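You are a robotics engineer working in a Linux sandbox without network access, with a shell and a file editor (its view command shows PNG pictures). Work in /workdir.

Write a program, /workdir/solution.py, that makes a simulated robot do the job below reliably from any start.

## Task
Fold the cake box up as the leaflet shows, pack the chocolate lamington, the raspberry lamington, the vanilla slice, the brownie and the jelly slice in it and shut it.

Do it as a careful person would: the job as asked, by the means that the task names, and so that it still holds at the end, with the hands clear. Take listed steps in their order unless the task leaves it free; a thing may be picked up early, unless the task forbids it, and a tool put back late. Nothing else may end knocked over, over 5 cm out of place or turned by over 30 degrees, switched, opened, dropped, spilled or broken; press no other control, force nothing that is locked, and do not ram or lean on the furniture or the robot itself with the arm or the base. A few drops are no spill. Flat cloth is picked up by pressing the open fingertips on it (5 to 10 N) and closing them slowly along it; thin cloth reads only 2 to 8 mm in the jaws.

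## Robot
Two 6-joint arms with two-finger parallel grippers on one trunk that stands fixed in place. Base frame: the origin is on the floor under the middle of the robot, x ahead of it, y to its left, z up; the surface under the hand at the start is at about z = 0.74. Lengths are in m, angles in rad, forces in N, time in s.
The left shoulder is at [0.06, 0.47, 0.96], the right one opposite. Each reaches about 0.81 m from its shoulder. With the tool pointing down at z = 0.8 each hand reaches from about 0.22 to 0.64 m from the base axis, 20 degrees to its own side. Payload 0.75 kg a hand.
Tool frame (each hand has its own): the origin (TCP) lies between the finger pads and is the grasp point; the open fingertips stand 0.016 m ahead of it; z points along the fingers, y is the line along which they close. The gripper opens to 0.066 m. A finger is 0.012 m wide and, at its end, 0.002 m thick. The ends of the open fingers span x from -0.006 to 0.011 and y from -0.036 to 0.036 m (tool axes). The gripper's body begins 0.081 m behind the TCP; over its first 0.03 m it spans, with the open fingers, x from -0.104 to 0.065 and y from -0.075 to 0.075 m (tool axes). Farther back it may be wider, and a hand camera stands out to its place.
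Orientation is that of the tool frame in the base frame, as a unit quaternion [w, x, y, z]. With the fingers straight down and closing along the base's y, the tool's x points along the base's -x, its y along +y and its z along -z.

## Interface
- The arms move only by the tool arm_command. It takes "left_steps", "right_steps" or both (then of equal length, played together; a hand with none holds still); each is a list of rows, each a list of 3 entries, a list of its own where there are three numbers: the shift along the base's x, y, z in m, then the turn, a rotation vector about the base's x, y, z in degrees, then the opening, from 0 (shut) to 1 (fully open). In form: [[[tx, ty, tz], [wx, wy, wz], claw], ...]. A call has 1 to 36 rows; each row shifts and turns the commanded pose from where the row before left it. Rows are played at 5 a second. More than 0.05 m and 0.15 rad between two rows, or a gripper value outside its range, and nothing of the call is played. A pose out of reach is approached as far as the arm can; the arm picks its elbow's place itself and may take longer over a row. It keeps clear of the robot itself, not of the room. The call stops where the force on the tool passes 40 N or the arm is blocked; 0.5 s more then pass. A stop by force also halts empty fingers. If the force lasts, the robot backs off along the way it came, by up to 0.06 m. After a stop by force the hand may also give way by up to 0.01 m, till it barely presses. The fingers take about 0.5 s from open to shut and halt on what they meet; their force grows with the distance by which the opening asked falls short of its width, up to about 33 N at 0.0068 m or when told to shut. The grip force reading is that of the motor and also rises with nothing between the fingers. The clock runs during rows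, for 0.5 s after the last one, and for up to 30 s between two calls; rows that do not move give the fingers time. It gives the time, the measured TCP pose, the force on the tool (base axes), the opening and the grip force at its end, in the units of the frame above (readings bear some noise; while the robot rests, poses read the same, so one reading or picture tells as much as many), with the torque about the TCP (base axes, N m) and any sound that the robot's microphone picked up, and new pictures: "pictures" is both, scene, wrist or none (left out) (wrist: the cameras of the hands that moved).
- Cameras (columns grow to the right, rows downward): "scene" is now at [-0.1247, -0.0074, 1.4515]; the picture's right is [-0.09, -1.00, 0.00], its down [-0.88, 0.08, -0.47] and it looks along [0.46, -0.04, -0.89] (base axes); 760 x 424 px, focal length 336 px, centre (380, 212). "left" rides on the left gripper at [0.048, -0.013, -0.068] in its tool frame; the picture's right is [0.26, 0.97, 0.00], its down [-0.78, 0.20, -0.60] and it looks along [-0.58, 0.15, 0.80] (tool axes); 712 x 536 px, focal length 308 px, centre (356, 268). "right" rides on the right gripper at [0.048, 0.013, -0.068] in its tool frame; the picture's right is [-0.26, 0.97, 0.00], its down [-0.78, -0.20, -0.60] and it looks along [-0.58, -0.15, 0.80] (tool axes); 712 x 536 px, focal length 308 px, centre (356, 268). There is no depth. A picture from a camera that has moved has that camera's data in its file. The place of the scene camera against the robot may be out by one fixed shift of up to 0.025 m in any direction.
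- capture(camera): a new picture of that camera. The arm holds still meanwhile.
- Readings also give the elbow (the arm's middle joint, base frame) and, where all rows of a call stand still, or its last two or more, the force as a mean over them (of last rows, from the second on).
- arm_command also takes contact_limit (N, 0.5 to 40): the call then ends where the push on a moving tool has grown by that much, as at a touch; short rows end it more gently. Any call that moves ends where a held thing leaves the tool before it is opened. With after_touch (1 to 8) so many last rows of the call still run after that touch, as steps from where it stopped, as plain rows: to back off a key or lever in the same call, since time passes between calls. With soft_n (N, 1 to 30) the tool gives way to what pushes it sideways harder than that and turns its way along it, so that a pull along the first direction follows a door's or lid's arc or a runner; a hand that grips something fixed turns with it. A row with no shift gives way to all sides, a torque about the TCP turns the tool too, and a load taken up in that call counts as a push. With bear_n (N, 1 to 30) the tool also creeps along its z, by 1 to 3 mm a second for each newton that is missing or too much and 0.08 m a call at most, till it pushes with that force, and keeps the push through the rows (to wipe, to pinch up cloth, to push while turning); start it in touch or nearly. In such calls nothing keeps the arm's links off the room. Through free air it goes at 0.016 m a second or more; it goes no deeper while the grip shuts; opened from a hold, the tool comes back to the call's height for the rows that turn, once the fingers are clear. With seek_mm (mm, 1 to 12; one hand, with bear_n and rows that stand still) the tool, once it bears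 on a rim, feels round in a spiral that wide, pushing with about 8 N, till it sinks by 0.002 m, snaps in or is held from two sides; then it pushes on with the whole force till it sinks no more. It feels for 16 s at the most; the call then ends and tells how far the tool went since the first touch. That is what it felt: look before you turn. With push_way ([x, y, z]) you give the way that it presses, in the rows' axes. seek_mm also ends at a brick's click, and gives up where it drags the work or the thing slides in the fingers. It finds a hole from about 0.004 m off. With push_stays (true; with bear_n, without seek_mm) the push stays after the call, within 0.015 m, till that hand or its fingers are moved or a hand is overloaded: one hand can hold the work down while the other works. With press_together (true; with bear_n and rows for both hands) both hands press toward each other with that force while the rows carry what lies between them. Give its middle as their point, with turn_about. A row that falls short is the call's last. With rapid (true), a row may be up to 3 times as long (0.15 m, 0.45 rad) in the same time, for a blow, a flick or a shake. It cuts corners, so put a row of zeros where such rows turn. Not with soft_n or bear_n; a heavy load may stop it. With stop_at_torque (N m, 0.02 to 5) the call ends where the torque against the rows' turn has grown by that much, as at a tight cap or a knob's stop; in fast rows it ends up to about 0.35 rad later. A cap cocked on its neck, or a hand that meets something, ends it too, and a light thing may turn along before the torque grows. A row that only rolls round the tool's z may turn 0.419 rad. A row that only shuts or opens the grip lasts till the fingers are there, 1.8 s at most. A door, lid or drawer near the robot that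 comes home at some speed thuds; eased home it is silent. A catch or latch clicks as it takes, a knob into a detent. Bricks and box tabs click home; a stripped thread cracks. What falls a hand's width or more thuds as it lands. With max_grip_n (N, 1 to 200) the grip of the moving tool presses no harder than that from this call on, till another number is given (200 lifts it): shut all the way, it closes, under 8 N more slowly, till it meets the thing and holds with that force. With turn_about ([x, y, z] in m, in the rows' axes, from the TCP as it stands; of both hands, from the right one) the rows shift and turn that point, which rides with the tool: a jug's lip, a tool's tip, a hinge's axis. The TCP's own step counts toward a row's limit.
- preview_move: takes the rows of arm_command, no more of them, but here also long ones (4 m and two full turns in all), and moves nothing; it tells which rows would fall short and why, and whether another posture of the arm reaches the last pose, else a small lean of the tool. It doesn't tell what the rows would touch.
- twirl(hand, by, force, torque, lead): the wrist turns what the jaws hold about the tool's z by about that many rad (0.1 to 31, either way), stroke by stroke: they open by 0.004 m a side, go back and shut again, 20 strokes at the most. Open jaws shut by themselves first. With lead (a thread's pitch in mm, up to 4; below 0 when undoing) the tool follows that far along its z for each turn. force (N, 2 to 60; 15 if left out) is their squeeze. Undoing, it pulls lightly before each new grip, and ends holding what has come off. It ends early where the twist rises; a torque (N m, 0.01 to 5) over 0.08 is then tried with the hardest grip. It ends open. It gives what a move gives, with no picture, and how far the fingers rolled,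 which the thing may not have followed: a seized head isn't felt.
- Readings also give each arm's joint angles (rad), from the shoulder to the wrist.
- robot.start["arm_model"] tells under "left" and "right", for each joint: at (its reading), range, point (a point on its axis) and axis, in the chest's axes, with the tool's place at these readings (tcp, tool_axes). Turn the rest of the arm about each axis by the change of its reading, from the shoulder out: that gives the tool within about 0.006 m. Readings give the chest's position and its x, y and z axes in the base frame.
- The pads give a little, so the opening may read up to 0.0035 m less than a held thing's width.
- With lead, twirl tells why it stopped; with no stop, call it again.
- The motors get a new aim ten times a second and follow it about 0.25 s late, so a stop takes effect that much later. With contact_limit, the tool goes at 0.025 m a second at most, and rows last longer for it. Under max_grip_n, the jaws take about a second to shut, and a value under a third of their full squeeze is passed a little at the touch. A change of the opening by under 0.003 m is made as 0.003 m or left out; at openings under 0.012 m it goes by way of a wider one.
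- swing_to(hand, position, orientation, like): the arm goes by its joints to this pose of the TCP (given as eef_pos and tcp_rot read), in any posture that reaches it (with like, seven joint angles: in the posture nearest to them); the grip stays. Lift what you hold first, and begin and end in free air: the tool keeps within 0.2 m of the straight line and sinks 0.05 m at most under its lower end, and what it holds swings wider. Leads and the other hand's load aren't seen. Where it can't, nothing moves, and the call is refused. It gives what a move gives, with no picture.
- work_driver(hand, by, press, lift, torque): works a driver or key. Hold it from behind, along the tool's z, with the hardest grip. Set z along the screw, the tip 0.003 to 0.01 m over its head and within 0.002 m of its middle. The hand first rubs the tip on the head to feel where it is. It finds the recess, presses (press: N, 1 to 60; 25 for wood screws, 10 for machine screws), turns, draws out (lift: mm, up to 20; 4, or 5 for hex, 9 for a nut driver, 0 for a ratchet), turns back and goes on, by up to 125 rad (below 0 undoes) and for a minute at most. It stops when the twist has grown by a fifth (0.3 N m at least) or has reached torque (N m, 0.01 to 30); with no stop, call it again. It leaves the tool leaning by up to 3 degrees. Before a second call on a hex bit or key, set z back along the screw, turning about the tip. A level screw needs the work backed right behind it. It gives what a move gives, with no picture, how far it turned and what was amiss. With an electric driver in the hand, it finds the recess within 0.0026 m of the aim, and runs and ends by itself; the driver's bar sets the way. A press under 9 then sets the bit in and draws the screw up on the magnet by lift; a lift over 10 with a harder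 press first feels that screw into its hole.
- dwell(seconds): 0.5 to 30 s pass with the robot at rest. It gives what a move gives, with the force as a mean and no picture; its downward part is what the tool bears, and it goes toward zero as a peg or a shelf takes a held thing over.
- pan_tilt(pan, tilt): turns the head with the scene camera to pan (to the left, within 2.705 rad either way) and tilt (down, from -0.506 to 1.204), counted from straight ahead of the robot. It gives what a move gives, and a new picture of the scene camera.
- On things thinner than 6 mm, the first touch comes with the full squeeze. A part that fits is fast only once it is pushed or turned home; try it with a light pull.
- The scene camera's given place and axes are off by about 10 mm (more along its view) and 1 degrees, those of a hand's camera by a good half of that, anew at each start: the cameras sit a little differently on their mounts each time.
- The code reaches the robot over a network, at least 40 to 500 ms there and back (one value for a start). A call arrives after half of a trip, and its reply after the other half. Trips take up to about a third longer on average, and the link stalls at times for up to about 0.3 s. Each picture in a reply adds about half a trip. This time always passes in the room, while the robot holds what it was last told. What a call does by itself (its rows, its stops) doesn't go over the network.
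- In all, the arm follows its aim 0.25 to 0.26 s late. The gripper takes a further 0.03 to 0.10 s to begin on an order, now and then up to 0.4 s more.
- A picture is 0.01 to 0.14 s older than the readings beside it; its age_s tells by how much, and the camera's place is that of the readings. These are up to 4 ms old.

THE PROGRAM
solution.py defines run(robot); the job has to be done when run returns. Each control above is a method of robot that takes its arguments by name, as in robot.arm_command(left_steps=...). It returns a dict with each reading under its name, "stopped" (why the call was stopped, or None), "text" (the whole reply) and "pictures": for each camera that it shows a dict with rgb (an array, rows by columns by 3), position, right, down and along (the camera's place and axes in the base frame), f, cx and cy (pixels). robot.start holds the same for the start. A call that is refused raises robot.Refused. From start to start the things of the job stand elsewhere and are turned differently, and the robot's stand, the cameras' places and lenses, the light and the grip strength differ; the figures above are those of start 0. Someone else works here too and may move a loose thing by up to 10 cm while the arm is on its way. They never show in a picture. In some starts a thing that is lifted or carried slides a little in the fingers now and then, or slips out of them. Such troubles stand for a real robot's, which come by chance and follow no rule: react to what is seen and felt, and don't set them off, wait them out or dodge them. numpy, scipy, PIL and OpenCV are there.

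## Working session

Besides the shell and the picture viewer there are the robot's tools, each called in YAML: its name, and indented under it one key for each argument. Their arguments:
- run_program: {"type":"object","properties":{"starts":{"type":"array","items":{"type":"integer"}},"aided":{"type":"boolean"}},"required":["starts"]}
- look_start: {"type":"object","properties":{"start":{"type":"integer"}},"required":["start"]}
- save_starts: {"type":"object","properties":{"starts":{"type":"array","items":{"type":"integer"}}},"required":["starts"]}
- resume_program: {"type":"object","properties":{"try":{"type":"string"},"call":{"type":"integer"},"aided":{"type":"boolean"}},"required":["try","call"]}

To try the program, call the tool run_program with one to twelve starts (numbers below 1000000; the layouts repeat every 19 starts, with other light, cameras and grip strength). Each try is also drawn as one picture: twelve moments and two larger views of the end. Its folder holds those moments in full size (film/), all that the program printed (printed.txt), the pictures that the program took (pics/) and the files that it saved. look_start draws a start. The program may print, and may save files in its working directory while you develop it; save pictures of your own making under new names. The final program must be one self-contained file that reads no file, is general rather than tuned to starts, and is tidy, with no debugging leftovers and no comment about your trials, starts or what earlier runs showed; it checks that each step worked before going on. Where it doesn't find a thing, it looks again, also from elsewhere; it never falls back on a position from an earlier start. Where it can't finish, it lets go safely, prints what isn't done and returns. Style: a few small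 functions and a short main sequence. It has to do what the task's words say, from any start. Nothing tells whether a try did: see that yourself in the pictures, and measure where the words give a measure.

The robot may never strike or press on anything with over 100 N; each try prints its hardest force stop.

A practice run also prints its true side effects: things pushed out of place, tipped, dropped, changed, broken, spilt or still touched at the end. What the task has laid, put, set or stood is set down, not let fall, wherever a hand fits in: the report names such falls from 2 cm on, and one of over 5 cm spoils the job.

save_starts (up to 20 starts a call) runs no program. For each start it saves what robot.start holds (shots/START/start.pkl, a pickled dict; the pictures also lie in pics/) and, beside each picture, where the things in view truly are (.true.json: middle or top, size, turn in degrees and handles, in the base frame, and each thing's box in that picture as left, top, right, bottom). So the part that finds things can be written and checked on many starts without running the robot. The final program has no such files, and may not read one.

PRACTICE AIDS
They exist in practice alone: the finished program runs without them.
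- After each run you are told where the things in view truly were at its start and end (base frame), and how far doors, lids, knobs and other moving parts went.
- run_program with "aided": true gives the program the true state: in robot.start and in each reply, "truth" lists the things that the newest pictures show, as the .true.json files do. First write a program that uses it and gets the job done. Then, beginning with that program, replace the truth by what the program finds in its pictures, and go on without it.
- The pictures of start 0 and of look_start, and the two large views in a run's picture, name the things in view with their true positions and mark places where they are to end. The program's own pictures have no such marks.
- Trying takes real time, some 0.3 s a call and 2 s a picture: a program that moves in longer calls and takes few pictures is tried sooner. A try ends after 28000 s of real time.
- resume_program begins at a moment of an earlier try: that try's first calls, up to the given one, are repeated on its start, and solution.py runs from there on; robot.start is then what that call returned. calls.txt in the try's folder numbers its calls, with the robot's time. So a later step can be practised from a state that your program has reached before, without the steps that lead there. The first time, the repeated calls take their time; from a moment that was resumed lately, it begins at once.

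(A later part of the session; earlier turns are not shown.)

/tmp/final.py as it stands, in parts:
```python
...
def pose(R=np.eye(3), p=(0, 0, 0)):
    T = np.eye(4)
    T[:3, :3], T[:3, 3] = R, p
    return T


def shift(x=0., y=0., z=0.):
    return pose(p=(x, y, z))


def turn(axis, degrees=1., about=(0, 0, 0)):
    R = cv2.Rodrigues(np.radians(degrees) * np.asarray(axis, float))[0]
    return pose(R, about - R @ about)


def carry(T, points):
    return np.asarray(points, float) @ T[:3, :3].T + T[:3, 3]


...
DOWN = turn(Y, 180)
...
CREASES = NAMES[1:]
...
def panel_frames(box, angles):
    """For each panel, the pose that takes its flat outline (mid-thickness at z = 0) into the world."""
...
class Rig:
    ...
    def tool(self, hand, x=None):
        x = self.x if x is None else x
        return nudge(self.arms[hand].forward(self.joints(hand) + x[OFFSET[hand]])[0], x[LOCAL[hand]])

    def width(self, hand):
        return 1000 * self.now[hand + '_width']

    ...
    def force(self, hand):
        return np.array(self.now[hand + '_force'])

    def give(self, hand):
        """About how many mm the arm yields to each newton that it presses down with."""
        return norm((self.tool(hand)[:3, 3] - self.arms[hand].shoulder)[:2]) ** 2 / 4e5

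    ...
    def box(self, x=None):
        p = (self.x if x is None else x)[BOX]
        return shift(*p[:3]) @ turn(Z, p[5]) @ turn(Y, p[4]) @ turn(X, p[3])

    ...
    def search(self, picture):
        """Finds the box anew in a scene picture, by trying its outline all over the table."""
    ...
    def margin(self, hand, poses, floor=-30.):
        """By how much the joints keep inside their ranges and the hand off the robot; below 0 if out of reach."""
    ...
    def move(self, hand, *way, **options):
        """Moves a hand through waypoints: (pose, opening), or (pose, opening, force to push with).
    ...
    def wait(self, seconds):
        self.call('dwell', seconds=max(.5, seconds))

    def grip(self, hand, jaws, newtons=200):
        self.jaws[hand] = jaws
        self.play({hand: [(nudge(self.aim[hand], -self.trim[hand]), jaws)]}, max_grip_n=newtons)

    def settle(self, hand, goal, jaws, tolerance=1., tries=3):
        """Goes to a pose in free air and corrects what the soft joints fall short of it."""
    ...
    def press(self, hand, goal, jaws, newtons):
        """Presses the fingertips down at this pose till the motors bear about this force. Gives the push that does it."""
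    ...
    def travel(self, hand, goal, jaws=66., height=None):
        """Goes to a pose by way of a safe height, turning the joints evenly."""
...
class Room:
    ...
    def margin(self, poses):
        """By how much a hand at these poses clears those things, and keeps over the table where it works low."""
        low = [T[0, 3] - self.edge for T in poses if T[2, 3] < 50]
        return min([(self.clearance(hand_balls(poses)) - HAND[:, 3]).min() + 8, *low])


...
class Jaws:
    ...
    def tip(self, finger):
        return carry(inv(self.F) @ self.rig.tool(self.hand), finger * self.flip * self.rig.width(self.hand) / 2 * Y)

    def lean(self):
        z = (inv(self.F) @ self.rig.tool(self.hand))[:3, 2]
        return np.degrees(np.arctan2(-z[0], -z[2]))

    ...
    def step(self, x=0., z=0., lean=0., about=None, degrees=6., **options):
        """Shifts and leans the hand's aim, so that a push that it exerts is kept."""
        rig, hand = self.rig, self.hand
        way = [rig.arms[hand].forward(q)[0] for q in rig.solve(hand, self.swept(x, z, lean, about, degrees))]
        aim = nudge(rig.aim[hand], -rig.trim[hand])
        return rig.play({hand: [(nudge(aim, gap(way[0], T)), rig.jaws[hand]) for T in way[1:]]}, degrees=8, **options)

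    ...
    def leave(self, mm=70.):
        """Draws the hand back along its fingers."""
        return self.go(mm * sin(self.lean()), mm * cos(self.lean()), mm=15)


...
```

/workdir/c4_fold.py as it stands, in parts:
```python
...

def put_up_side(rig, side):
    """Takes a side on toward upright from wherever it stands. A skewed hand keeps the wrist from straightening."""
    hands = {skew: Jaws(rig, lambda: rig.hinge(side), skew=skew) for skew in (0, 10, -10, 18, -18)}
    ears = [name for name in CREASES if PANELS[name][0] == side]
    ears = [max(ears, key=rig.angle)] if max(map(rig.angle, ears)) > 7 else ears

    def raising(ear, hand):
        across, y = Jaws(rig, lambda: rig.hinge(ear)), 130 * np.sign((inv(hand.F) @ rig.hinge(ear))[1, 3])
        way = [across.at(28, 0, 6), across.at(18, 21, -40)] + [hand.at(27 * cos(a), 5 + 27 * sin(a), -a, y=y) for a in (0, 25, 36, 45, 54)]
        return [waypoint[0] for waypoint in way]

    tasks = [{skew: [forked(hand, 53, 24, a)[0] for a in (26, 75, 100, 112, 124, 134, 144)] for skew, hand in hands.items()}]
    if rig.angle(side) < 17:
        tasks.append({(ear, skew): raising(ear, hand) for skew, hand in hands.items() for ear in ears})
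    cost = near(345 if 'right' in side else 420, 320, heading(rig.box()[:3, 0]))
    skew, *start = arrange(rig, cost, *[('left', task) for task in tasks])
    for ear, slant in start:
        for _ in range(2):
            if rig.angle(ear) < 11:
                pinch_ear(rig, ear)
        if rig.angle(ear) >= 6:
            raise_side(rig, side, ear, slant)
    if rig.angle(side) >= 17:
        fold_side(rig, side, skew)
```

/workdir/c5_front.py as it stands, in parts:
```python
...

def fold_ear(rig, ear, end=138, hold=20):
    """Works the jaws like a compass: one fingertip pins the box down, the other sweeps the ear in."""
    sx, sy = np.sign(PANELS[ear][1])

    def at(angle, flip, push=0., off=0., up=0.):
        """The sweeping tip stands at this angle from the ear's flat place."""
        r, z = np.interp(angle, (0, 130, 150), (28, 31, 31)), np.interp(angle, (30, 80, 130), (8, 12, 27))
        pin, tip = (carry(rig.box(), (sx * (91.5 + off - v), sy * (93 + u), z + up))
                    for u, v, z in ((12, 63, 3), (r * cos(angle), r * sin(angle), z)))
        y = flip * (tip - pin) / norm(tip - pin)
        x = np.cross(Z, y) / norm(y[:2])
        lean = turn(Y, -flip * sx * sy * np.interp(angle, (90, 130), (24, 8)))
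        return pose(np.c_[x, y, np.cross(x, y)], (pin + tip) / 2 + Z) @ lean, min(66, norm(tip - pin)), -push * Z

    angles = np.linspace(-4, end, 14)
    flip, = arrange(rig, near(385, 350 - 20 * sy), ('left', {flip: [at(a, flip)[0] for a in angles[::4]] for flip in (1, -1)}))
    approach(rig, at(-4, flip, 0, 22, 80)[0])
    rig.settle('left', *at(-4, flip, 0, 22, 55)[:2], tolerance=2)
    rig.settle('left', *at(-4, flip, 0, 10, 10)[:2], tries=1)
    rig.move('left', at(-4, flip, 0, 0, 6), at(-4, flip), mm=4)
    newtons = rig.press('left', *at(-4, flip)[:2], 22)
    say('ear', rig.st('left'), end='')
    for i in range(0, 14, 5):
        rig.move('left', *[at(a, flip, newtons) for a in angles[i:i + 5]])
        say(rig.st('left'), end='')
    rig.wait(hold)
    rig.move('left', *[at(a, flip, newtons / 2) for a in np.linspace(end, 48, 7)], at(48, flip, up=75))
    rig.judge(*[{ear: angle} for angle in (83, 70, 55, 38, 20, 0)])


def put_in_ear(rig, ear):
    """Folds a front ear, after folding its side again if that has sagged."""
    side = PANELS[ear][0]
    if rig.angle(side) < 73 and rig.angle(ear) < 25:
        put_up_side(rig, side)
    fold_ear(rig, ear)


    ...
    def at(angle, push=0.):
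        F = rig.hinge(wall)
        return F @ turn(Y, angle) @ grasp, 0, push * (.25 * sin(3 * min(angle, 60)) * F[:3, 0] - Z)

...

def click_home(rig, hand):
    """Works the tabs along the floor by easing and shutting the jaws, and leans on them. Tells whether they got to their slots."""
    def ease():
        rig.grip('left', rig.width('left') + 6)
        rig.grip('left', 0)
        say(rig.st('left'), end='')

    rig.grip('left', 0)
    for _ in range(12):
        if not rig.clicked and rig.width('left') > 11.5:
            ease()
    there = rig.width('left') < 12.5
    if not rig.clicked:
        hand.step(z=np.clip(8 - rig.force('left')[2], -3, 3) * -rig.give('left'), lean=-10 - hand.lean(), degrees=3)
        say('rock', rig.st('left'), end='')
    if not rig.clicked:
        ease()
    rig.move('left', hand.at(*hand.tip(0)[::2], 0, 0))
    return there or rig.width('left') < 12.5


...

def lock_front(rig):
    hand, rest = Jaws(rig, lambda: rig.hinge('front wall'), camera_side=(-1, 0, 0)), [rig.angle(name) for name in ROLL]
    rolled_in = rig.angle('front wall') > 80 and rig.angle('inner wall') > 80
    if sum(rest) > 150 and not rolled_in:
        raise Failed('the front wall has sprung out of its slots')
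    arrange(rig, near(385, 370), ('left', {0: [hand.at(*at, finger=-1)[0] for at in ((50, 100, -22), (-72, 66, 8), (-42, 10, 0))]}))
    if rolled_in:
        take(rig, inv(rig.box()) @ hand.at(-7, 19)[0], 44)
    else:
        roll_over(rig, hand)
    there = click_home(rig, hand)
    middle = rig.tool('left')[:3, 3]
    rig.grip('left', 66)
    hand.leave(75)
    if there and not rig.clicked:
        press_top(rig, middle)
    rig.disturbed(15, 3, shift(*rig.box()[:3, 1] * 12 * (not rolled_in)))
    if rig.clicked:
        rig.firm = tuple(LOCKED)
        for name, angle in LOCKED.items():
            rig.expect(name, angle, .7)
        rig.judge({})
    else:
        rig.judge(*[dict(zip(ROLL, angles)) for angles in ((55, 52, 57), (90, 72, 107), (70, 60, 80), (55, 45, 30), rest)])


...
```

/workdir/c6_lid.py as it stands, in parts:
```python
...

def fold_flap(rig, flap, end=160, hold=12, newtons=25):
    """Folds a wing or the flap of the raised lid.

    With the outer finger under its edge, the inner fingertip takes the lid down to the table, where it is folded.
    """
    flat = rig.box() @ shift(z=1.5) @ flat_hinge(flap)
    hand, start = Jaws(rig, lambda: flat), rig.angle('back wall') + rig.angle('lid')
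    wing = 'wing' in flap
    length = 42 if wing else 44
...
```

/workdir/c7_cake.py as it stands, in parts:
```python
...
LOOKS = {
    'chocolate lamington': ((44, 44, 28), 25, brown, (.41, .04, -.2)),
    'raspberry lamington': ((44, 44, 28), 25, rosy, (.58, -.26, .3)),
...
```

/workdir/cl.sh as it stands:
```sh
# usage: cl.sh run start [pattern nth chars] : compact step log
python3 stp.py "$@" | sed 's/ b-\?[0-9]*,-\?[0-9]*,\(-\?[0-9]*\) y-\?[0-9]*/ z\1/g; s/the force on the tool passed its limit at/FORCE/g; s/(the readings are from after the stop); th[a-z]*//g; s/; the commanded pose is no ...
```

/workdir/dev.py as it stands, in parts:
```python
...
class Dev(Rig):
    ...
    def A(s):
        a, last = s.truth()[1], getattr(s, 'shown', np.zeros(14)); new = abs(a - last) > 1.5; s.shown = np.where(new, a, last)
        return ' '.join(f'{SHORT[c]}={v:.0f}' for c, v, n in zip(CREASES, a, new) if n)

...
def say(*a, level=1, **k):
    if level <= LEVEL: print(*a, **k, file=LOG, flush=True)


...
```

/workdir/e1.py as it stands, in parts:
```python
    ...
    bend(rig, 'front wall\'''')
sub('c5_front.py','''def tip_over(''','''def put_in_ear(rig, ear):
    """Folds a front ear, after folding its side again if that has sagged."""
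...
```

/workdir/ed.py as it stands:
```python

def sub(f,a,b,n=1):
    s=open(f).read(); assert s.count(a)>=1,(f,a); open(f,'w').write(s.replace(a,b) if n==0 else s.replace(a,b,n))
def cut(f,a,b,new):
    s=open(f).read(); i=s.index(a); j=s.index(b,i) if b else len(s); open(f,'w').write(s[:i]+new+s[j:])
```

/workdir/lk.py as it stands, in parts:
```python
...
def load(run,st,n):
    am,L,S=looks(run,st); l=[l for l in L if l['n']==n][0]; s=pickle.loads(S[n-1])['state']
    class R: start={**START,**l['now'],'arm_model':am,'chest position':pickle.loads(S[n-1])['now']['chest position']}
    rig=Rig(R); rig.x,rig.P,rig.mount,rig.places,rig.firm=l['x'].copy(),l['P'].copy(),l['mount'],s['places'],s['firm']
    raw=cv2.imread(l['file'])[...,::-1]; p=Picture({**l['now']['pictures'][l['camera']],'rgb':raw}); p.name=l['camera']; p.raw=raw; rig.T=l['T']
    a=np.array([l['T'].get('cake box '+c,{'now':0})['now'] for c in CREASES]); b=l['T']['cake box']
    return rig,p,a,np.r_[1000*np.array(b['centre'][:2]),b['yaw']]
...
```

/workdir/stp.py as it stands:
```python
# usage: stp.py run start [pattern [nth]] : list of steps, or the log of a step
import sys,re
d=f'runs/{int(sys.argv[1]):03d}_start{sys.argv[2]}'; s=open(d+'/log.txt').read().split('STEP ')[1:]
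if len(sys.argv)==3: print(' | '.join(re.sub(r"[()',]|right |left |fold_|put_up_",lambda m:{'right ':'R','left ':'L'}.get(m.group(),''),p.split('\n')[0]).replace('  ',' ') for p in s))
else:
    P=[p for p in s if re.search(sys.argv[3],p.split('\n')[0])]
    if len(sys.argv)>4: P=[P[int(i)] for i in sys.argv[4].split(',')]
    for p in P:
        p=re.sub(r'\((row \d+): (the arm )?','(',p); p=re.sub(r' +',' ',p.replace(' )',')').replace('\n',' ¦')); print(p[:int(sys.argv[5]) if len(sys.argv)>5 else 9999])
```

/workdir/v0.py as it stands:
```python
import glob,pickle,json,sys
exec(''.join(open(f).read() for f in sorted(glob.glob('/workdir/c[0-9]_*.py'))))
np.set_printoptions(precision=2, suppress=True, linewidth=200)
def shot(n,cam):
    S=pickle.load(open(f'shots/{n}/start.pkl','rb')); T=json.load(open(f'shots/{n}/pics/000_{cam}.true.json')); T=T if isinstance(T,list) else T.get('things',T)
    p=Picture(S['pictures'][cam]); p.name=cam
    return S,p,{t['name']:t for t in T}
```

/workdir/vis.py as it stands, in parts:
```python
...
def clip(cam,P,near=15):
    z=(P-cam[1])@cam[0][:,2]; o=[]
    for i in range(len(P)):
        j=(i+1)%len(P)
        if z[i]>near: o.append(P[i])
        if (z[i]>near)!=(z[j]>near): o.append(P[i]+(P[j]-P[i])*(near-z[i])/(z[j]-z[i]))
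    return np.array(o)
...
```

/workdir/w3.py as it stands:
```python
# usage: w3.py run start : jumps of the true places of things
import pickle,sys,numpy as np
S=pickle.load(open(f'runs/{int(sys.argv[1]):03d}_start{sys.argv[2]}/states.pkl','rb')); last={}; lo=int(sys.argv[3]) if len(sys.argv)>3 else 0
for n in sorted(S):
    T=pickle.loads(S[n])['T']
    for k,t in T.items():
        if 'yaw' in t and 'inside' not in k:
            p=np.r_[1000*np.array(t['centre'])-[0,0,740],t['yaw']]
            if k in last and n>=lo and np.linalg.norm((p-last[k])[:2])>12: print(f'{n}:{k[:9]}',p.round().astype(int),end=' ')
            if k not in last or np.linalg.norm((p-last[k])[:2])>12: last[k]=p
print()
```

```bash
cd /workdir; cat > w2.py <<'E'
from lk import *
import re
def tab(run,st,a,b,step=1):
    S=pickle.load(open(f'runs/{run:03d}_start{st}/states.pkl','rb')); out=[]
    for n in range(a,b+1,step):
        if n not in S: continue
        s=pickle.loads(S[n]); T=s['T']; A=np.array([T.get('cake box '+c,{'now':0})['now'] for c in CREASES])
        p=carry(panel_frames(np.eye(4),A)['inner wall'],(50,-208.7,0))
        out.append(f"{n}:{A[6]:.1f}/{A[7]:.0f} y{p[1]:.1f} z{p[2]:.1f} w{1000*s['now']['left_width']:.0f}")
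    print(st,' | '.join(out))
if __name__=='__main__':
    run=int(sys.argv[1])
    for st in map(int,sys.argv[2:]):
        t=open(f'runs/{run:03d}_start{st}/log.txt').read(); m=re.search(r'rock\s+\[(\d+)\]',t)
        if m: n=int(m[1]); tab(run,st,n-1,n+14)
E
python3 w2.py 67 13 2 6 19 26 29 33 22 28 31 34 37
```

```text
13 293:90.3/72 y-90.0 z4.5 w8 | 294:90.5/77 y-90.0 z3.8 w11 | 295:89.6/78 y-88.9 z3.9 w17 | 296:90.5/78 y-90.0 z3.7 w11 | 297:89.9/73 y-90.1 z4.3 w8 | 298:89.8/70 y-88.4 z4.8 w66 | 299:89.8/70 y-88.4 z4.8 w66 | 300:89.8/70 y-88.4 z4.8 w66 | 301:89.8/70 y-88.4 z4.8 w66 | 302:89.8/70 y-88.4 z4.8 w66 | 303:89.8/70 y-88.4 z4.8 w66 | 304:89.7/70 y-88.3 z4.8 w66 | 305:89.7/70 y-88.2 z4.8 w66 | 306:89.7/70 y-88.2 z4.8 w66 | 307:89.7/70 y-88.1 z4.7 w66 | 308:89.7/70 y-88.1 z4.7 w66
2 287:90.0/72 y-90.0 z4.5 w9 | 288:90.5/76 y-90.0 z3.9 w11 | 289:89.7/76 y-88.8 z4.1 w18 | 290:90.5/76 y-90.0 z3.9 w12 | 291:89.9/71 y-90.1 z4.6 w8 | 292:58.6/48 y-71.2 z64.8 w66 | 293:52.8/48 y-77.8 z67.3 w66 | 294:52.8/48 y-77.8 z67.3 w66 | 295:52.8/48 y-77.8 z67.3 w66 | 296:52.5/49 y-77.3 z64.9 w66 | 297:52.5/49 y-77.3 z64.9 w66 | 298:52.5/48 y-77.7 z66.2 w66 | 299:52.4/49 y-77.3 z64.6 w66 | 300:52.6/46 y-77.2 z63.9 w66 | 301:52.7/46 y-76.8 z62.9 w66 | 302:52.8/46 y-76.6 z62.5 w66
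6 308:90.0/72 y-90.0 z4.5 w8 | 309:90.5/78 y-90.0 z3.7 w11 | 310:89.6/78 y-88.8 z3.8 w17 | 311:90.5/79 y-90.0 z3.6 w11 | 312:89.8/75 y-90.0 z4.1 w8 | 313:89.7/75 y-88.8 z4.1 w66 | 314:89.7/75 y-88.8 z4.1 w66 | 315:89.7/75 y-88.8 z4.1 w66 | 316:89.7/75 y-88.8 z4.1 w66 | 317:89.7/75 y-88.8 z4.1 w66 | 318:89.7/75 y-88.8 z4.1 w66 | 319:89.7/75 y-88.8 z4.1 w66 | 320:89.7/76 y-88.8 z4.0 w66 | 321:90.0/80 y-88.8 z3.5 w66 | 322:90.2/83 y-88.8 z3.2 w66 | 323:90.5/86 y-88.8 z2.7 w66
19 330:90.0/72 y-90.0 z4.5 w8 | 331:90.5/77 y-89.9 z3.9 w11 | 332:89.6/77 y-88.8 z4.0 w17 | 333:90.5/77 y-89.9 z3.8 w11 | 334:89.8/74 y-90.0 z4.3 w8 | 335:89.7/74 y-88.8 z4.3 w66 | 336:89.7/74 y-88.8 z4.3 w66 | 337:89.7/74 y-88.8 z4.3 w66 | 338:89.7/74 y-88.8 z4.3 w66 | 339:89.7/74 y-88.8 z4.3 w66 | 340:89.6/78 y-88.8 z3.8 w66 | 341:89.6/83 y-88.7 z3.2 w66 | 342:90.1/85 y-88.8 z2.9 w66 | 343:90.5/87 y-88.8 z2.6 w66 | 344:90.5/89 y-88.8 z2.4 w66 | 345:89.5/89 y-88.8 z2.5 w66
26 312:90.3/72 y-90.0 z4.5 w8 | 313:90.5/76 y-90.0 z3.9 w11 | 314:89.6/77 y-88.8 z4.0 w16 | 315:90.5/78 y-89.9 z3.7 w11 | 316:89.7/77 y-90.1 z4.0 w8 | 317:89.6/77 y-88.8 z4.0 w66 | 318:89.6/77 y-88.8 z4.0 w66 | 319:89.6/77 y-88.8 z4.0 w66 | 320:89.6/77 y-88.8 z4.0 w66 | 321:89.6/77 y-88.8 z4.0 w66 | 322:89.6/80 y-88.8 z3.5 w66 | 323:89.5/82 y-88.8 z3.3 w66 | 324:89.6/86 y-88.8 z2.8 w66 | 325:89.9/90 y-88.8 z2.4 w66 | 326:90.3/91 y-88.8 z2.2 w66 | 327:89.5/91 y-88.8 z2.3 w66
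29 269:90.0/72 y-90.0 z4.5 w9 | 270:90.5/76 y-90.0 z3.9 w11 | 271:89.6/76 y-88.8 z4.0 w17 | 272:90.5/77 y-89.9 z3.8 w11 | 273:89.7/76 y-90.1 z4.0 w8 | 274:89.6/76 y-88.8 z4.0 w66 | 275:89.6/76 y-88.8 z4.0 w66 | 276:89.6/76 y-88.8 z4.0 w66 | 277:89.6/76 y-88.8 z4.0 w66 | 278:89.6/76 y-88.8 z4.0 w66 | 279:89.6/77 y-88.8 z4.0 w66 | 280:89.6/81 y-88.8 z3.4 w66 | 281:89.5/82 y-88.8 z3.3 w66 | 282:89.6/87 y-88.8 z2.7 w66 | 283:89.7/90 y-88.9 z2.3 w66 | 284:89.5/90 y-88.9 z2.3 w66
33 294:90.2/72 y-90.0 z4.5 w9 | 295:90.5/76 y-90.0 z3.9 w10 | 296:89.6/77 y-88.9 z4.0 w17 | 297:90.5/78 y-89.9 z3.7 w11 | 298:89.7/77 y-90.0 z3.9 w9 | 299:89.6/78 y-88.8 z3.9 w66 | 300:89.6/78 y-88.8 z3.9 w66 | 301:89.6/78 y-88.8 z3.9 w66 | 302:89.6/78 y-88.8 z3.9 w66 | 303:89.6/78 y-88.8 z3.9 w66 | 304:89.6/78 y-88.8 z3.9 w66 | 305:89.6/78 y-88.8 z3.9 w66 | 306:89.6/80 y-88.8 z3.6 w66 | 307:89.7/82 y-88.8 z3.3 w66 | 308:90.5/88 y-88.8 z2.4 w66 | 309:90.5/89 y-88.8 z2.4 w66
22 311:89.9/72 y-89.9 z4.5 w8 | 312:90.5/80 y-90.1 z3.5 w11 | 313:90.0/80 y-90.0 z3.6 w8 | 314:89.6/80 y-88.8 z3.6 w66 | 315:89.6/80 y-88.8 z3.6 w66 | 316:89.6/80 y-88.8 z3.6 w66 | 317:89.6/80 y-88.8 z3.6 w66 | 318:89.6/80 y-88.8 z3.6 w66 | 319:89.6/80 y-88.8 z3.6 w66 | 320:89.6/80 y-88.8 z3.6 w66 | 321:89.6/80 y-88.8 z3.6 w66 | 322:89.6/80 y-88.8 z3.6 w66 | 323:89.6/80 y-88.8 z3.6 w66 | 324:89.6/80 y-88.8 z3.6 w66 | 325:89.6/80 y-88.8 z3.6 w66 | 326:89.6/80 y-88.8 z3.6 w66
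28 279:90.3/72 y-90.0 z4.5 w8 | 280:90.5/80 y-90.1 z3.5 w10 | 281:89.9/78 y-90.0 z3.7 w8 | 282:89.6/78 y-88.8 z3.8 w66 | 283:89.6/78 y-88.8 z3.8 w66 | 284:89.6/78 y-88.8 z3.8 w66 | 285:89.6/78 y-88.8 z3.8 w66 | 286:89.6/78 y-88.8 z3.8 w66 | 287:89.6/78 y-88.8 z3.8 w66 | 288:89.6/78 y-88.8 z3.8 w66 | 289:89.6/78 y-88.8 z3.8 w66 | 290:89.6/78 y-88.8 z3.8 w66 | 291:89.6/78 y-88.8 z3.8 w66 | 292:89.6/78 y-88.8 z3.8 w66 | 293:89.6/78 y-88.8 z3.8 w66 | 294:89.6/78 y-88.8 z3.8 w66
31 300:90.0/72 y-90.0 z4.5 w8 | 301:90.5/79 y-90.0 z3.6 w11 | 302:89.6/79 y-88.8 z3.7 w17 | 303:90.5/80 y-90.0 z3.4 w11 | 304:89.7/80 y-90.0 z3.6 w8 | 305:89.6/80 y-88.8 z3.6 w66 | 306:89.6/80 y-88.8 z3.6 w66 | 307:89.6/80 y-88.8 z3.6 w66 | 308:89.6/80 y-88.8 z3.6 w66 | 309:89.6/80 y-88.8 z3.6 w66 | 310:89.6/80 y-88.8 z3.6 w66 | 311:89.6/80 y-88.8 z3.6 w66 | 312:89.6/80 y-88.8 z3.6 w66 | 313:89.6/80 y-88.8 z3.6 w66 | 314:89.6/80 y-88.8 z3.6 w66 | 315:89.6/80 y-88.8 z3.6 w66
34 285:90.0/72 y-90.0 z4.5 w8 | 286:90.5/80 y-90.0 z3.5 w11 | 287:89.9/80 y-90.0 z3.5 w8 | 288:89.6/80 y-88.8 z3.6 w66 | 289:89.6/80 y-88.8 z3.6 w66 | 290:89.6/80 y-88.8 z3.6 w66 | 291:89.6/80 y-88.8 z3.6 w66 | 292:89.6/80 y-88.8 z3.6 w66 | 293:89.6/80 y-88.8 z3.6 w66 | 294:89.6/80 y-88.8 z3.6 w66 | 295:89.6/80 y-88.8 z3.6 w66 | 296:89.6/80 y-88.8 z3.6 w66 | 297:89.6/80 y-88.8 z3.6 w66 | 298:89.6/80 y-88.8 z3.6 w66 | 299:89.6/80 y-88.8 z3.6 w66 | 300:89.6/80 y-88.8 z3.6 w66
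37 289:90.2/71 y-89.9 z4.5 w8 | 290:90.5/79 y-90.0 z3.6 w11 | 291:89.6/79 y-88.8 z3.7 w17 | 292:90.5/80 y-90.0 z3.4 w11 | 293:89.7/80 y-90.0 z3.5 w8 | 294:89.6/80 y-88.8 z3.6 w66 | 295:89.6/80 y-88.8 z3.6 w66 | 296:89.6/80 y-88.8 z3.6 w66 | 297:89.6/80 y-88.8 z3.6 w66 | 298:89.6/80 y-88.8 z3.6 w66 | 299:89.6/80 y-88.8 z3.6 w66 | 300:89.6/80 y-88.8 z3.6 w66 | 301:89.6/80 y-88.8 z3.6 w66 | 302:89.6/80 y-88.8 z3.6 w66 | 303:89.6/80 y-88.8 z3.6 w66 | 304:89.6/80 y-88.8 z3.6 w66
```

```bash
cd /workdir; sh cl.sh 67 13 lock_front 1 3500; echo; for s in 6 19 22 26 28 29 31 33 34 37; do echo -n "$s: "; grep -o "STEP [a-z_]* ([^)]*) [0-9]*\|ASTRAY\|BACK\|rethink" runs/067_start$s/log.txt | sed "s/STEP //; s/[(),']//g; s/put_up_side/side/; s/put_in_ear/ear/; s/fold_ear/ear/; s/fold_flap/flap/; s/right/r/; s/left/l/; s/ lamington//; s/ slice//" | tr '\n' ';'; echo; done
```

```text
lock_front () 316 ¦arrange [361.4 411.9] -> [361.4 411.9] 0 [0] 10 ¦ <318 s0.99 b6,-1 y-0 RFE=79~85 LFE=90~85 FW=90~84 WT=70~65 IW=107~85 LID=-0~-4> <319 l1.00 b5,-2 y-0 RFE=79~85 LFE=90~85 FW=90~84 WT=70~64 IW=107~85 LID=-0~-4>rock [324](1,-89,20 w10 g33 F3,-2,7 z0 WT=79 IW=102) [326](0,-89,19 w10 g33 F3,-2,6 z-1)press [339](-2,-86,57 w66 g0 F4,-1,24 z0 WT=70 IW=108)press [343](-2,-87,57 w66 g0 F3,-2,29 z0)press [347](-2,-87,57 w66 g0 F3,0,33 z0)judge 600:66,52,59 1007:89,73,107 944:79,61,80 556:66,44,29 1026:87,64,86 ¦ <350 s0.99 l0.99 b5,-1 y0 RS=88~87 LS=88~90 RFE=79~83 LFE=90~86 FW=90~87 WT=70~64 IW=107~86 LID=-0~-4> ¦

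6: locate  1;side r side 6;side l side 101;ear r front ear 179;ear l front ear 214;tip_over front wall 87 25 231;square r side 251;crease_top  263;lock_front  280;ear r back ear 327;ear l back ear 346;tip_over back wall 84 0 363;flap r lid wing 403;flap lid flap 436;flap l lid wing 456;make_ready  498;pack chocolate 513;pack raspberry 545;pack vanilla 573;pack vanilla 602;pack brownie 633;pack brownie 661;pack jelly 694;shut  723;
19: locate  1;side r side 6;side l side 84;ear r front ear 183;ear l front ear 201;tip_over front wall 87 25 219;square r side 279;crease_top  289;lock_front  308;ear r back ear 347;ear l back ear 367;tip_over back wall 84 0 385;flap r lid wing 410;flap lid flap 456;flap l lid wing 476;make_ready  518;pack chocolate 534;pack raspberry 563;pack vanilla 591;pack brownie 620;pack brownie 656;pack jelly 688;shut  720;
22: locate  1;side r side 6;side l side 101;ear r front ear 174;ear l front ear 207;tip_over front wall 87 25 224;square r side 248;crease_top  261;lock_front  282;ear r back ear 317;ear l back ear 336;tip_over back wall 84 0 353;flap r lid wing 391;flap lid flap 424;flap l lid wing 446;make_ready  487;pack chocolate 502;pack raspberry 535;pack vanilla 567;pack brownie 594;pack brownie 606;pack brownie 635;pack jelly 669;shut  699;
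26: locate  1;side r side 6;side l side 97;ear r front ear 195;ear l front ear 214;tip_over front wall 87 25 231;crease_top  264;lock_front  285;ear r back ear 329;ear l back ear 348;tip_over back wall 84 0 365;flap r lid wing 390;flap lid flap 419;flap l lid wing 439;make_ready  483;pack chocolate 497;pack raspberry 531;pack vanilla 559;pack brownie 590;pack jelly 621;shut  653;
28: locate  1;side r side 6;side l side 90;ear r front ear 161;ear l front ear 179;tip_over front wall 87 25 196;crease_top  232;lock_front  253;ear r back ear 285;ear l back ear 303;tip_over back wall 84 0 320;flap r lid wing 341;flap lid flap 386;flap l lid wing 407;make_ready  447;pack chocolate 461;pack raspberry 494;pack vanilla 526;pack brownie 560;pack jelly 591;shut  625;
29: locate  1;side r side 6;side l side 80;ear r front ear 151;ear l front ear 169;tip_over front wall 87 25 186;square r side 209;crease_top  221;lock_front  240;ear r back ear 286;ear l back ear 304;tip_over back wall 84 0 321;flap r lid wing 343;flap lid flap 374;flap l lid wing 395;make_ready  436;pack chocolate 451;pack raspberry 483;pack raspberry 513;pack vanilla 545;pack brownie 575;pack jelly 604;shut  634;
31: locate  1;side r side 6;side l side 95;ear r front ear 193;ear l front ear 211;tip_over front wall 87 25 230;crease_top  250;lock_front  270;ear r back ear 308;ear l back ear 325;tip_over back wall 84 0 342;flap r lid wing 365;flap lid flap 409;flap l lid wing 429;make_ready  472;pack chocolate 487;pack raspberry 518;pack vanilla 549;pack vanilla 555;pack brownie 586;pack brownie 615;pack brownie 623;pack brownie 653;pack jelly 686;BACK;pack jelly 717;shut  745;
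33: locate  1;side r side 6;side l side 110;ear r front ear 182;ear l front ear 200;tip_over front wall 87 25 217;square r side 238;crease_top  248;lock_front  267;ear r back ear 312;ear l back ear 332;tip_over back wall 84 0 349;flap r lid wing 386;flap lid flap 418;flap l lid wing 437;make_ready  479;pack chocolate 494;pack raspberry 531;pack vanilla 562;pack brownie 591;pack jelly 623;shut  653;
34: locate  1;side r side 6;side l side 94;ear r front ear 169;ear l front ear 187;tip_over front wall 87 25 205;crease_top  238;lock_front  257;ear r back ear 291;ear l back ear 308;tip_over back wall 84 0 325;flap r lid wing 345;flap lid flap 376;flap l lid wing 396;make_ready  439;pack chocolate 455;BACK;pack chocolate 489;BACK;pack chocolate 522;pack raspberry 551;pack raspberry 572;pack vanilla 601;pack brownie 633;pack jelly 666;shut  698;
37: locate  1;side r side 6;side l side 97;ear r front ear 170;ear l front ear 188;tip_over front wall 87 25 205;crease_top  241;lock_front  262;ear r back ear 297;ear l back ear 316;tip_over back wall 84 0 333;flap r lid wing 357;flap lid flap 403;flap l lid wing 424;make_ready  466;pack chocolate 481;pack raspberry 512;pack raspberry 538;pack vanilla 572;pack vanilla 606;pack brownie 632;pack jelly 659;shut  691;
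```

```bash
cd /workdir; python3 - <<'E'
from ed import *
f='c5_front.py'
cut(f,'def click_home','def lock_front','''def work_tabs(rig, hand):
    """Works the tabs along the floor by easing and shutting the jaws, and leans on them so that they dip into their slots.

    Lets go before the hand stands up again, which would lift them out. Gives where the inner wall is, if they got there.
    """
    def ease():
        rig.grip('left', rig.width('left') + 6)
        rig.grip('left', 0)
        say(rig.st('left'), end='')

    rig.grip('left', 0)
    for _ in range(12):
        if not rig.clicked and rig.width('left') > 11.5:
            ease()
    if not rig.clicked:
        hand.step(z=np.clip(9 - rig.force('left')[2], -3, 3) * -rig.give('left'), lean=-11 - hand.lean(), degrees=3)
        say('rock', rig.st('left'), end='')
    if not rig.clicked:
        ease()
    wall = carry(hand.F, hand.tip(-1) + 1.5 * X) if rig.width('left') < 14 else None
    rig.grip('left', rig.width('left') + 14)
    rig.move('left', hand.at(hand.tip(0)[0], 18, 0, rig.jaws['left']))
    rig.grip('left', 66)
    hand.leave(65)
    return wall


def press_top(rig, wall):
    """Presses the tabs down into their slots, with both fingertips on the inner wall."""
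    ways = [pose(rig.box()[:3, :3], (*wall[:2], 57)) @ turn(Z, yaw) @ DOWN for yaw in (90, -90)]
    goal = max(ways, key=lambda T: rig.margin('left', [T]))
    rig.travel('left', shift(z=30) @ goal, height=90)
    rig.settle('left', shift(z=7) @ goal, 66)
    for newtons in (24, 32):
        if not rig.clicked or newtons < 30:
            rig.press('left', goal, 66, newtons)
            rig.wait(1)
            say('press', rig.st('left'), end='')
    rig.move('left', (shift(z=40) @ goal, 66))


''')
sub(f,'''    there = click_home(rig, hand)
    middle = rig.tool('left')[:3, 3]
    rig.grip('left', 66)
    hand.leave(75)
    if there and not rig.clicked:
        press_top(rig, middle)
''','''    wall = work_tabs(rig, hand)
    if wall is not None:
        press_top(rig, wall)
''')
E
for s in 34 31; do echo "== $s"; for n in 0 1 2 3 4 5 6 7 8; do sh cl.sh 67 $s "pack " $n 1100 2>/dev/null; done; done | cut -c1-1100
```

```text
== 34
pack ('chocolate lamington',) 455 ¦pack chocolate lamington right (270, 0) 0 5.0 True <458 r0.98 b-0,2 y1 LW=100~105>spot [ -0.1 -17.4 7.9]spot [-0.8 -2.3 0.3] [472](243,-373,21 w41 g8 F2,0,0 z-1) <476 s0.95 b1,2 y1 LW=100~105> <477 r0.68 b1,2 y1 LW=100~105>BACK <489 s0.94 b0,2 y0 LW=100~105> ¦
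pack ('chocolate lamington',) 489 ¦pack chocolate lamington right (270, 0) 0 5.0 True spot [ 6.1 -14.6 0.4]spot [-0.7 -2.9 0.2] [504](239,-374,20 w38 g7 F-2,-1,2 z-1) <508 s0.95 b0,2 y1 LW=100~105> <509 r0.69 b0,2 y1 LW=100~105>BACK <522 s0.95 b0,2 y1 LW=100~105> ¦
pack ('chocolate lamington',) 522 ¦pack chocolate lamington right (270, 0) 0 5.0 True spot [ 5.7 -8.4 0.5]spot [-0.2 -0.2 0.4] [535](234,-369,20 w39 g8 F2,1,3 z-1) <538 s0.95 b0,1 y1 LW=100~105> <539 r0.89 b-0,1 y1 LW=100~105> [542](-35,-38,72 w38 g4 F2,9,-4 z-1) [545](-34,-37,23 w38 g4 F-2,-10,1 z-1) [547](-35,-37,13 w39 g4 F1,6,3 z-1) ¦
pack ('raspberry lamington',) 551 ¦pack raspberry lamington right (270, 0) 0 5.0 True spot [ 7.3 -14. 3.1]spot [-1.3 -0.9 0.2] [568](308,-345,17 w0 g6 F-5,-2,0 z-1) <572 s0.96 b-1,1 y0 LW=100~105> ¦
pack ('raspberry lamington',) 572 ¦pack raspberry lamington right (270, 0) 0 5.0 True spot [ 5.4 -17.6 -1.1]spot [-0.7 -1.5 0.3] [584](250,-375,21 w39 g5 F1,-0,4 z-1) <588 s0.95 b-1,1 y1 LW=100~105> <589 r0.94 b-1,0 y1 LW=100~105> [592](34,-37,74 w38 g5 F6,13,-2 z-1) [595](34,-36,25 w38 g4 F-5,-12,0 z-1) [597](33,-36,14 w38 g4 F-6,-12,3 z-1) ¦
pack ('vanilla slice',) 601 ¦pack vanilla slice right (270, -12) 0 4.6 True spot [ 6. -14.4 1.2]spot [ 0. -1.6 0.1] [617](211,-294,21 w32 g9 F-0,0,3 z-1) <620 s0.94 b-0,0 y1 LW=100~106> <621 r0.98 b1,2 y1 LW=100~106> [624](-0,30,73 w32 g4 F4,11,-4 z-1) [627](1,30,24 w32 g4 F-4,-13,1 z-1) [629](0,31,16 w32 g4 F-0,-2,5 z-1) ¦
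pack ('brownie',) 633 ¦pack brownie right (270, 24) -180 4.1 True spot [ 2.7 -15.7 1.5]spot [-0.6 -0.2 0.2] [650](283,-267,18 w33 g8 F-5,-3,2 z-1) <653 s0.94 b1,2 y1 LW=100~106> <654 r0.98 b1,3 y1 LW=100~106> [657](49,28,68 w33 g3 F6,14,-2 z-1) [660](48,26,20 w33 g3 F-4,-11,0 z-1) [662](48,27,10 w33 g3 F2,3,4 z-1) ¦
pack ('jelly slice',) 666 ¦pack jelly slice right (270, -12) 0 4.6 True spot [ 1.4 -10.8 -0.7]spot [-0.1 -0.2 0.1] [682](200,-196,21 w32 g6 F-0,-0,3 z-1) <685 s0.96 b3,2 y1 LW=100~106> <686 r0.99 b3,2 y1 LW=100~106> [689](-47,29,73 w33 g2 F3,15,-3 z-1) [692](-49,30,26 w32 g5 F-3,-13,6 z-1) [694](-50,30,17 w32 g5 F1,5,7 z-1) ¦ choco [-35.9 -39.4 17.5] 0 est err [ 1.1 -0. ] ¦ raspb [ 31. -34. 17.5] 180 est err [-0.7 -6.1] ¦ vanil [ 3.8 37.9 16.5] 184 est err [ -6.2 -10.8] ¦ brown [44.2 30.4 15.5] -3 est err [ 4.2 -5.5] ¦ jelly [-45.2 27. 16.5] 181 est err [-5.7 0.8] ¦ ¦
== 31
pack ('chocolate lamington',) 487 ¦pack chocolate lamington right (270, 0) 0 5.0 True <490 r0.99 b-2,0 y-0 BW=14~20 FL=57~61 LW=100~105>spot [ 8.9 -1.2 2.5]spot [ 1.7 -0.7 -0.5] [501](-38,-181,19 w38 g7 F0,-1,4 z-1 LID=-2) <505 s0.97 b-1,1 y-0 BW=14~19 FL=57~61 LW=100~105> <506 r0.91 b-3,-0 y-1 BW=14~19 FL=57~61 LW=100~105> [509](-28,-39,73 w38 g5 F-10,-12,-1 z-1) [512](-28,-39,20 w38 g5 F3,4,-3 z-1) [514](-30,-40,8 w39 g4 F-7,-12,3 z-1) ¦
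pack ('raspberry lamington',) 518 ¦pack raspberry lamington right (90, 24) 0 4.2 True spot [ 5.9 -3.1 3. ]spot [ 1.6 -0.9 -0.2] [534](-45,-257,19 w39 g5 F-0,1,3 z-1) <537 s0.97 b-2,-1 y-1 BW=14~19 FL=57~61 LW=100~105> <538 r0.93 b-3,-0 y-0 BW=14~19 FL=57~61 LW=100~105> [541](33,-40,66 w38 g5 F6,6,-1 z-1) [544](35,-40,20 w38 g4 F5,5,-3 z-1) [545](34,-41,12 w38 g4 F-1,0,4 z-1) ¦
pack ('vanilla slice',) 549 ¦pack vanilla slice right (90, 30) 0 3.9 True <555 s0.97 b-2,-0 y-0 BW=14~19 FL=57~61 LW=100~105> ¦
pack ('vanilla slice',) 555 ¦pack vanilla slice right (270, 30) -180 3.9 True spot [ 3.6 -7.5 0.4]spot [-0.4 0.5 -0. ] [570](42,-174,23 w34 g2 F1,1,2 z-1) <573 s0.98 b-2,-0 y-0 BW=14~19 FL=57~61 LW=100~105> <574 r0.95 b-3,-0 y-0 BW=14~19 LW=100~105> [577](0,28,75 w31 g5 F11,14,-2 z-1) [580](-1,27,23 w31 g5 F5,6,-4 z-1) [582](1,28,19 w31 g5 F-8,-12,4 z-1) ¦
pack ('brownie',) 586 ¦pack brownie right (270, 0) 0 5.0 False spot [-0.2 -1.3 2.1]spot [ 0.7 -0.7 -0.4] [599](43,-249,21 w33 g6 F-0,-0,1 z-1) <602 s0.98 b-3,-1 y-0 BW=14~19 LW=100~105> <603 r0.87 b-1,-1 y-0 BW=14~19 LW=100~105> [606](-57,-169,80 w32 g3 F-5,-6,-0 z-1) [609](-57,-169,30 w32 g4 F-1,-2,-2 z-1) [611](-56,-168,21 w32 g4 F4,5,2 z-1) ¦
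pack ('brownie',) 615 ¦pack brownie left (270, 24) 0 3.6 True <623 s0.98 b-1,-0 y-0 BW=14~19 LW=100~105> ¦
pack ('brownie',) 623 ¦pack brownie right (270, 0) 0 5.0 False spot [ 0.7 -2.4 2. ]spot [ 0.9 -0.2 -0.1] [637](-41,-224,22 w33 g9 F-1,-1,1 z-1) <640 s0.97 b-1,-1 y-0 BW=14~19 FL=57~61 LW=100~105> <641 r0.95 b-1,-1 y-0 BW=14~19 FL=57~61 LW=100~105> [644](-56,-169,81 w33 g2 F6,7,-3 z-1) [647](-57,-170,31 w33 g2 F-4,-5,1 z-1) [649](-56,-167,21 w33 g2 F0,0,0 z-1) ¦
pack ('brownie',) 653 ¦pack brownie left (90, 24) 0 3.7 True spot [-4.2 0.2 0.1]spot [ 0.2 -0.6 -0. ] [670](-61,-168,18 w33 g2 F0,-4,2 z-1) <673 s0.97 b-1,-0 y-0 BW=14~19 FL=57~61 LW=100~105> <674 l0.96 b-1,-0 y0 BW=14~19 LW=100~105> [677](48,29,70 w32 g4 F0,-1,-5 z-1) [680](50,28,21 w32 g4 F-1,3,4 z-1) [682](50,27,11 w32 g5 F2,-1,5 z-1) ¦
pack ('jelly slice',) 686 ¦pack jelly slice right (90, 24) 0 4.2 True spot [ 1.8 -6.3 1.2]spot [-0.6 -0.4 -0.1] [701](130,-196,19 w34 g2 F-5,-3,2 z-1) <704 s0.98 b0,1 y0 BW=14~19 LW=100~105> <705 r0.61 b-1,0 y-0 BW=14~18 LW=100~105>BACK <717 s0.98 b-1,0 y-0 BW=14~18 LW=100~105> ¦
```

```bash
cd /workdir; for s in 34 31 29 37 19 6 22; do echo "== $s"; python3 w3.py 67 $s 440 2>&1 | cut -c1-700; done; for a in "29 1" "29 2" "37 1" "37 2" "37 3" "37 4" "19 3" "19 4" "22 3" "22 4"; do set -- $a; sh cl.sh 67 $1 "pack " $2 1100 | sed 's/ [A-Z]\{2,3\}=[-0-9]*~[-0-9]*//g' | cut -c1-600; done
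```

```text
== 34
451:cake box [339  64   1  -9] 475:chocolate [300  23  97 171] 479:chocolate [ 522 -333   83   12] 507:chocolate [301  21  95 172] 511:chocolate [ 519 -336   78   12] 537:chocolate [298  18  91  -8] 546:chocolate [298  31  17  -8] 562:raspberry [ 542 -329   24   14] 587:raspberry [365  17  90 171] 619:vanilla s [340  90  87 171] 652:brownie [387  85  86  -9] 684:jelly sli [294  92  91 172] 695:vanilla s [348 100  16 176] 745:cake box [340  52   1  -8] 
== 31
483:cake box [344 101   1   8] 504:chocolate [313  50  89   6] 536:raspberry [374  70  82   8] 572:vanilla s [329 129  85   7] 601:brownie [309 -78 101 -80] 618:brownie [ 332 -128   22  -80] 639:brownie [305 -76 100 -80] 672:brownie [385 138  87   8] 703:jelly sli [285 123  87   7] 706:jelly sli [501 -76  82 -80] 731:jelly sli [286 122  86   8] 742:vanilla s [340 135  16  12] 
== 29
447:cake box [340 190   1   0] 469:chocolate [302 154  87 180] 501:raspberry [342   6 104  57] 531:raspberry [371 147 105 180] 563:vanilla s [ 342  217  109 -180] 591:brownie [388 219 103 180] 621:jelly sli [289 214 105 180] 676:cake box [338 174   1   1] 676:chocolate [ 305  142   17 -179] 676:jelly sli [ 287  200   16 -180] 
== 37
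477:cake box [349 160   1   0] 499:chocolate [311 122  89 179] 527:raspberry [328 -26 109  75] 558:raspberry [379 122  98  -1] 592:vanilla s [327 -22 100  74] 622:vanilla s [347 190 104  -1] 648:brownie [400 183 104  -1] 678:jelly sli [301 185 105  -1] 727:vanilla s [355 181  16  -5] 739:jelly sli [299 173  16  -1] 
== 19
469:cake box [402 337  29  11] 485:cake box [418 334   1  -6] 530:cake box [362 246   2   1] 551:chocolate [322 203 101   1] 579:raspberry [395 206 106   2] 606:vanilla s [355 270 104   1] 642:brownie [295 -24  95 -70] 674:brownie [409 272 100   1] 707:jelly sli [305 276 108   1] 732:cake box [351 241   1  -2] 733:raspberry [384 201  17  -3] 744:chocolate [311 198  17  -1] 755:brownie [401 262  15  -2] 763:chocolate [322 204  17   1] 763:brownie [409 274  15   0] 795:raspberry [395 206  17  -1] 795:vanilla s [367 273  16  12] 
== 6
466:cake box [426 329   1  -7] 509:cake box [352 124   1   7] 531:chocolate [ 320   78   93 -173] 560:raspberry [ 385   90   85 -173] 589:vanilla s [ 354  -70  102 -117] 622:vanilla s [ 348  154  104 -173] 649:brownie [ 356  -69  100 -117] 680:brownie [ 397  158  101 -173] 709:jelly sli [293 145  88   7] 762:brownie [ 392  147   15 -173] 
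== 22
469:cake box [427 325  42  -7] 472:cake box [410 324  38 -10] 483:cake box [402 315   2 -11] 498:cake box [348  61   1  -9] 521:chocolate [307  20  93 -10] 553:raspberry [374  13  92  -9] 580:vanilla s [350  83  85  -9] 600:brownie [ 350 -249   22  140] 621:brownie [ 373 -129   97  139] 655:brownie [404  83  96 170] 685:jelly sli [302  89  79 -10] 
pack ('raspberry lamington',) 483 ¦pack raspberry lamington right (270, 0) 0 5.0 False spot [ 9.2 3.6 -0.1]spot [ 0.9 -0.6 0.2] [499](166,-278,19 w40 g3 F2,3,2 z-1) <502 s0.97 b-1,2 y0> <503 r0.96 b-1,1 y0> [505](6,-176,79 w40 g3 F6,11,-2 z-1) [507](6,-178,29 w40 g3 F-4,-7,1 z-1) [509](7,-176,19 w40 g3 F-4,-10,2 z-1) ¦
pack ('raspberry lamington',) 513 ¦pack raspberry lamington left (180, 0) 0 5.0 True spot [-1.6 -3.2 -0.6]spot [-0.3 -0.2 0.2] [528](3,-179,22 w39 g2 F2,-2,1 z-1) <532 s0.97 b-1,2 y0> <533 l0.98 b-1,2 y0> [536](32,-38,71 w40 g3 F5,-6,-3 z-1) [539](34,-41,25 w40 g3 F-2,2,0 z-1) [541](33,-39,14 w40 g3 F-2,2,3 z-1) ¦
pack ('raspberry lamington',) 512 ¦pack raspberry lamington right (270, 12) 0 4.6 False spot [18.7 6.3 3.3]spot [0.6 1. 0.2] [525](169,-229,14 w40 g6 F7,8,2 z-1) <528 s0.96 b4,-3 y0> <529 r1.00 b3,-3 y-0> [532](-23,-182,74 w39 g3 F-3,-6,2 z-1) [533](-23,-182,24 w39 g4 F0,1,3 z-1) [534](-24,-183,15 w39 g4 F-1,-2,3 z-1) ¦
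pack ('raspberry lamington',) 538 ¦pack raspberry lamington left (180, 0) 0 5.0 True spot [-1.3 -3.7 0.3]spot [ 0.1 -0.3 0.1] [556](-20,-186,20 w39 g6 F3,-3,4 z-1) <559 s0.96 b3,-4 y0> <560 l0.97 b3,-3 y0> [563](33,-39,73 w38 g4 F-5,5,1 z-1 RFE=90) [566](33,-39,21 w38 g3 F3,-2,-3 z-1) [568](33,-39,13 w38 g4 F0,-1,3 z-1) ¦
pack ('vanilla slice',) 572 ¦pack vanilla slice right (270, 0) 0 5.0 False spot [16.4 2. -1.2]spot [-0. -0.2 -0. ] [590](73,-283,21 w31 g6 F-4,-5,2 z-1) <593 s0.96 b3,-3 y0> <594 r0.99 b3,-3 y-0> [597](-21,-180,80 w31 g5 F1,2,-5 z-1) [600](-21,-180,30 w31 g5 F-2,-3,1 z-1) [602](-20,-179,22 w31 g5 F0,-1,3 z-1) ¦
pack ('vanilla slice',) 606 ¦pack vanilla slice left (90, 0) 0 4.1 True spot [-2.2 -4.2 -0.4]spot [-0. 0.1 0.2] [619](-21,-186,23 w33 g6 F2,-4,4 z-1) <623 s0.95 b3,-3 y0> <624 l0.95 b3,-3 y-0> [626](-1,27,76 w31 g4 F1,-2,3 z-1) [627](-1,28,27 w31 g4 F1,-1,2 z-1) [628](-2,28,17 w31 g4 F-1,2,3 z-1) ¦
pack ('brownie',) 620 ¦pack brownie right (90, 0) 0 5.0 False <623 r0.99 b5,2 y1>spot [ 1.8 -2.6 0. ]spot [ 0.1 -1. -0.1] [640](57,-319,19 w32 g7 F0,0,3 z-1) <643 s0.97 b5,2 y1> <644 r0.95 b5,2 y1> [647](-67,-271,78 w32 g4 F5,8,-3 z-1) [650](-66,-269,28 w32 g4 F2,5,-1 z-1) [652](-66,-268,21 w32 g5 F0,-0,5 z-1) ¦
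pack ('brownie',) 656 ¦pack brownie left (90, 0) 0 5.0 True spot [-0.8 -2.1 1.7]spot [-0.4 -0.2 -0. ] [672](-66,-270,20 w34 g2 F-1,1,3 z-1) <675 s0.97 b5,2 y1> <676 l0.96 b5,3 y1> [679](50,29,71 w33 g3 F6,-3,-3 z-1) [682](49,28,22 w33 g3 F-2,1,-2 z-1) [684](51,28,13 w33 g3 F-3,1,1 z-1) ¦
pack ('brownie',) 594 ¦pack brownie right (270, 0) 0 5.0 False spot [ 0.1 -1.7 1.7] <606 s0.98 b4,-6 y-1> ¦
pack ('brownie',) 606 ¦pack brownie right (270, 0) 0 5.0 False spot [ 2.1 -1.8 1.2]spot [-0.6 -1.3 0.1] [619](52,-308,21 w33 g8 F-2,-0,1 z-1) <622 s0.98 b4,-6 y-1> <623 r0.73 b4,-6 y-1> [626](52,-183,81 w33 g2 F1,1,-4 z-1) [629](54,-183,31 w33 g3 F-1,-2,1 z-1) [631](55,-184,21 w33 g2 F1,2,-0 z-1) ¦
```

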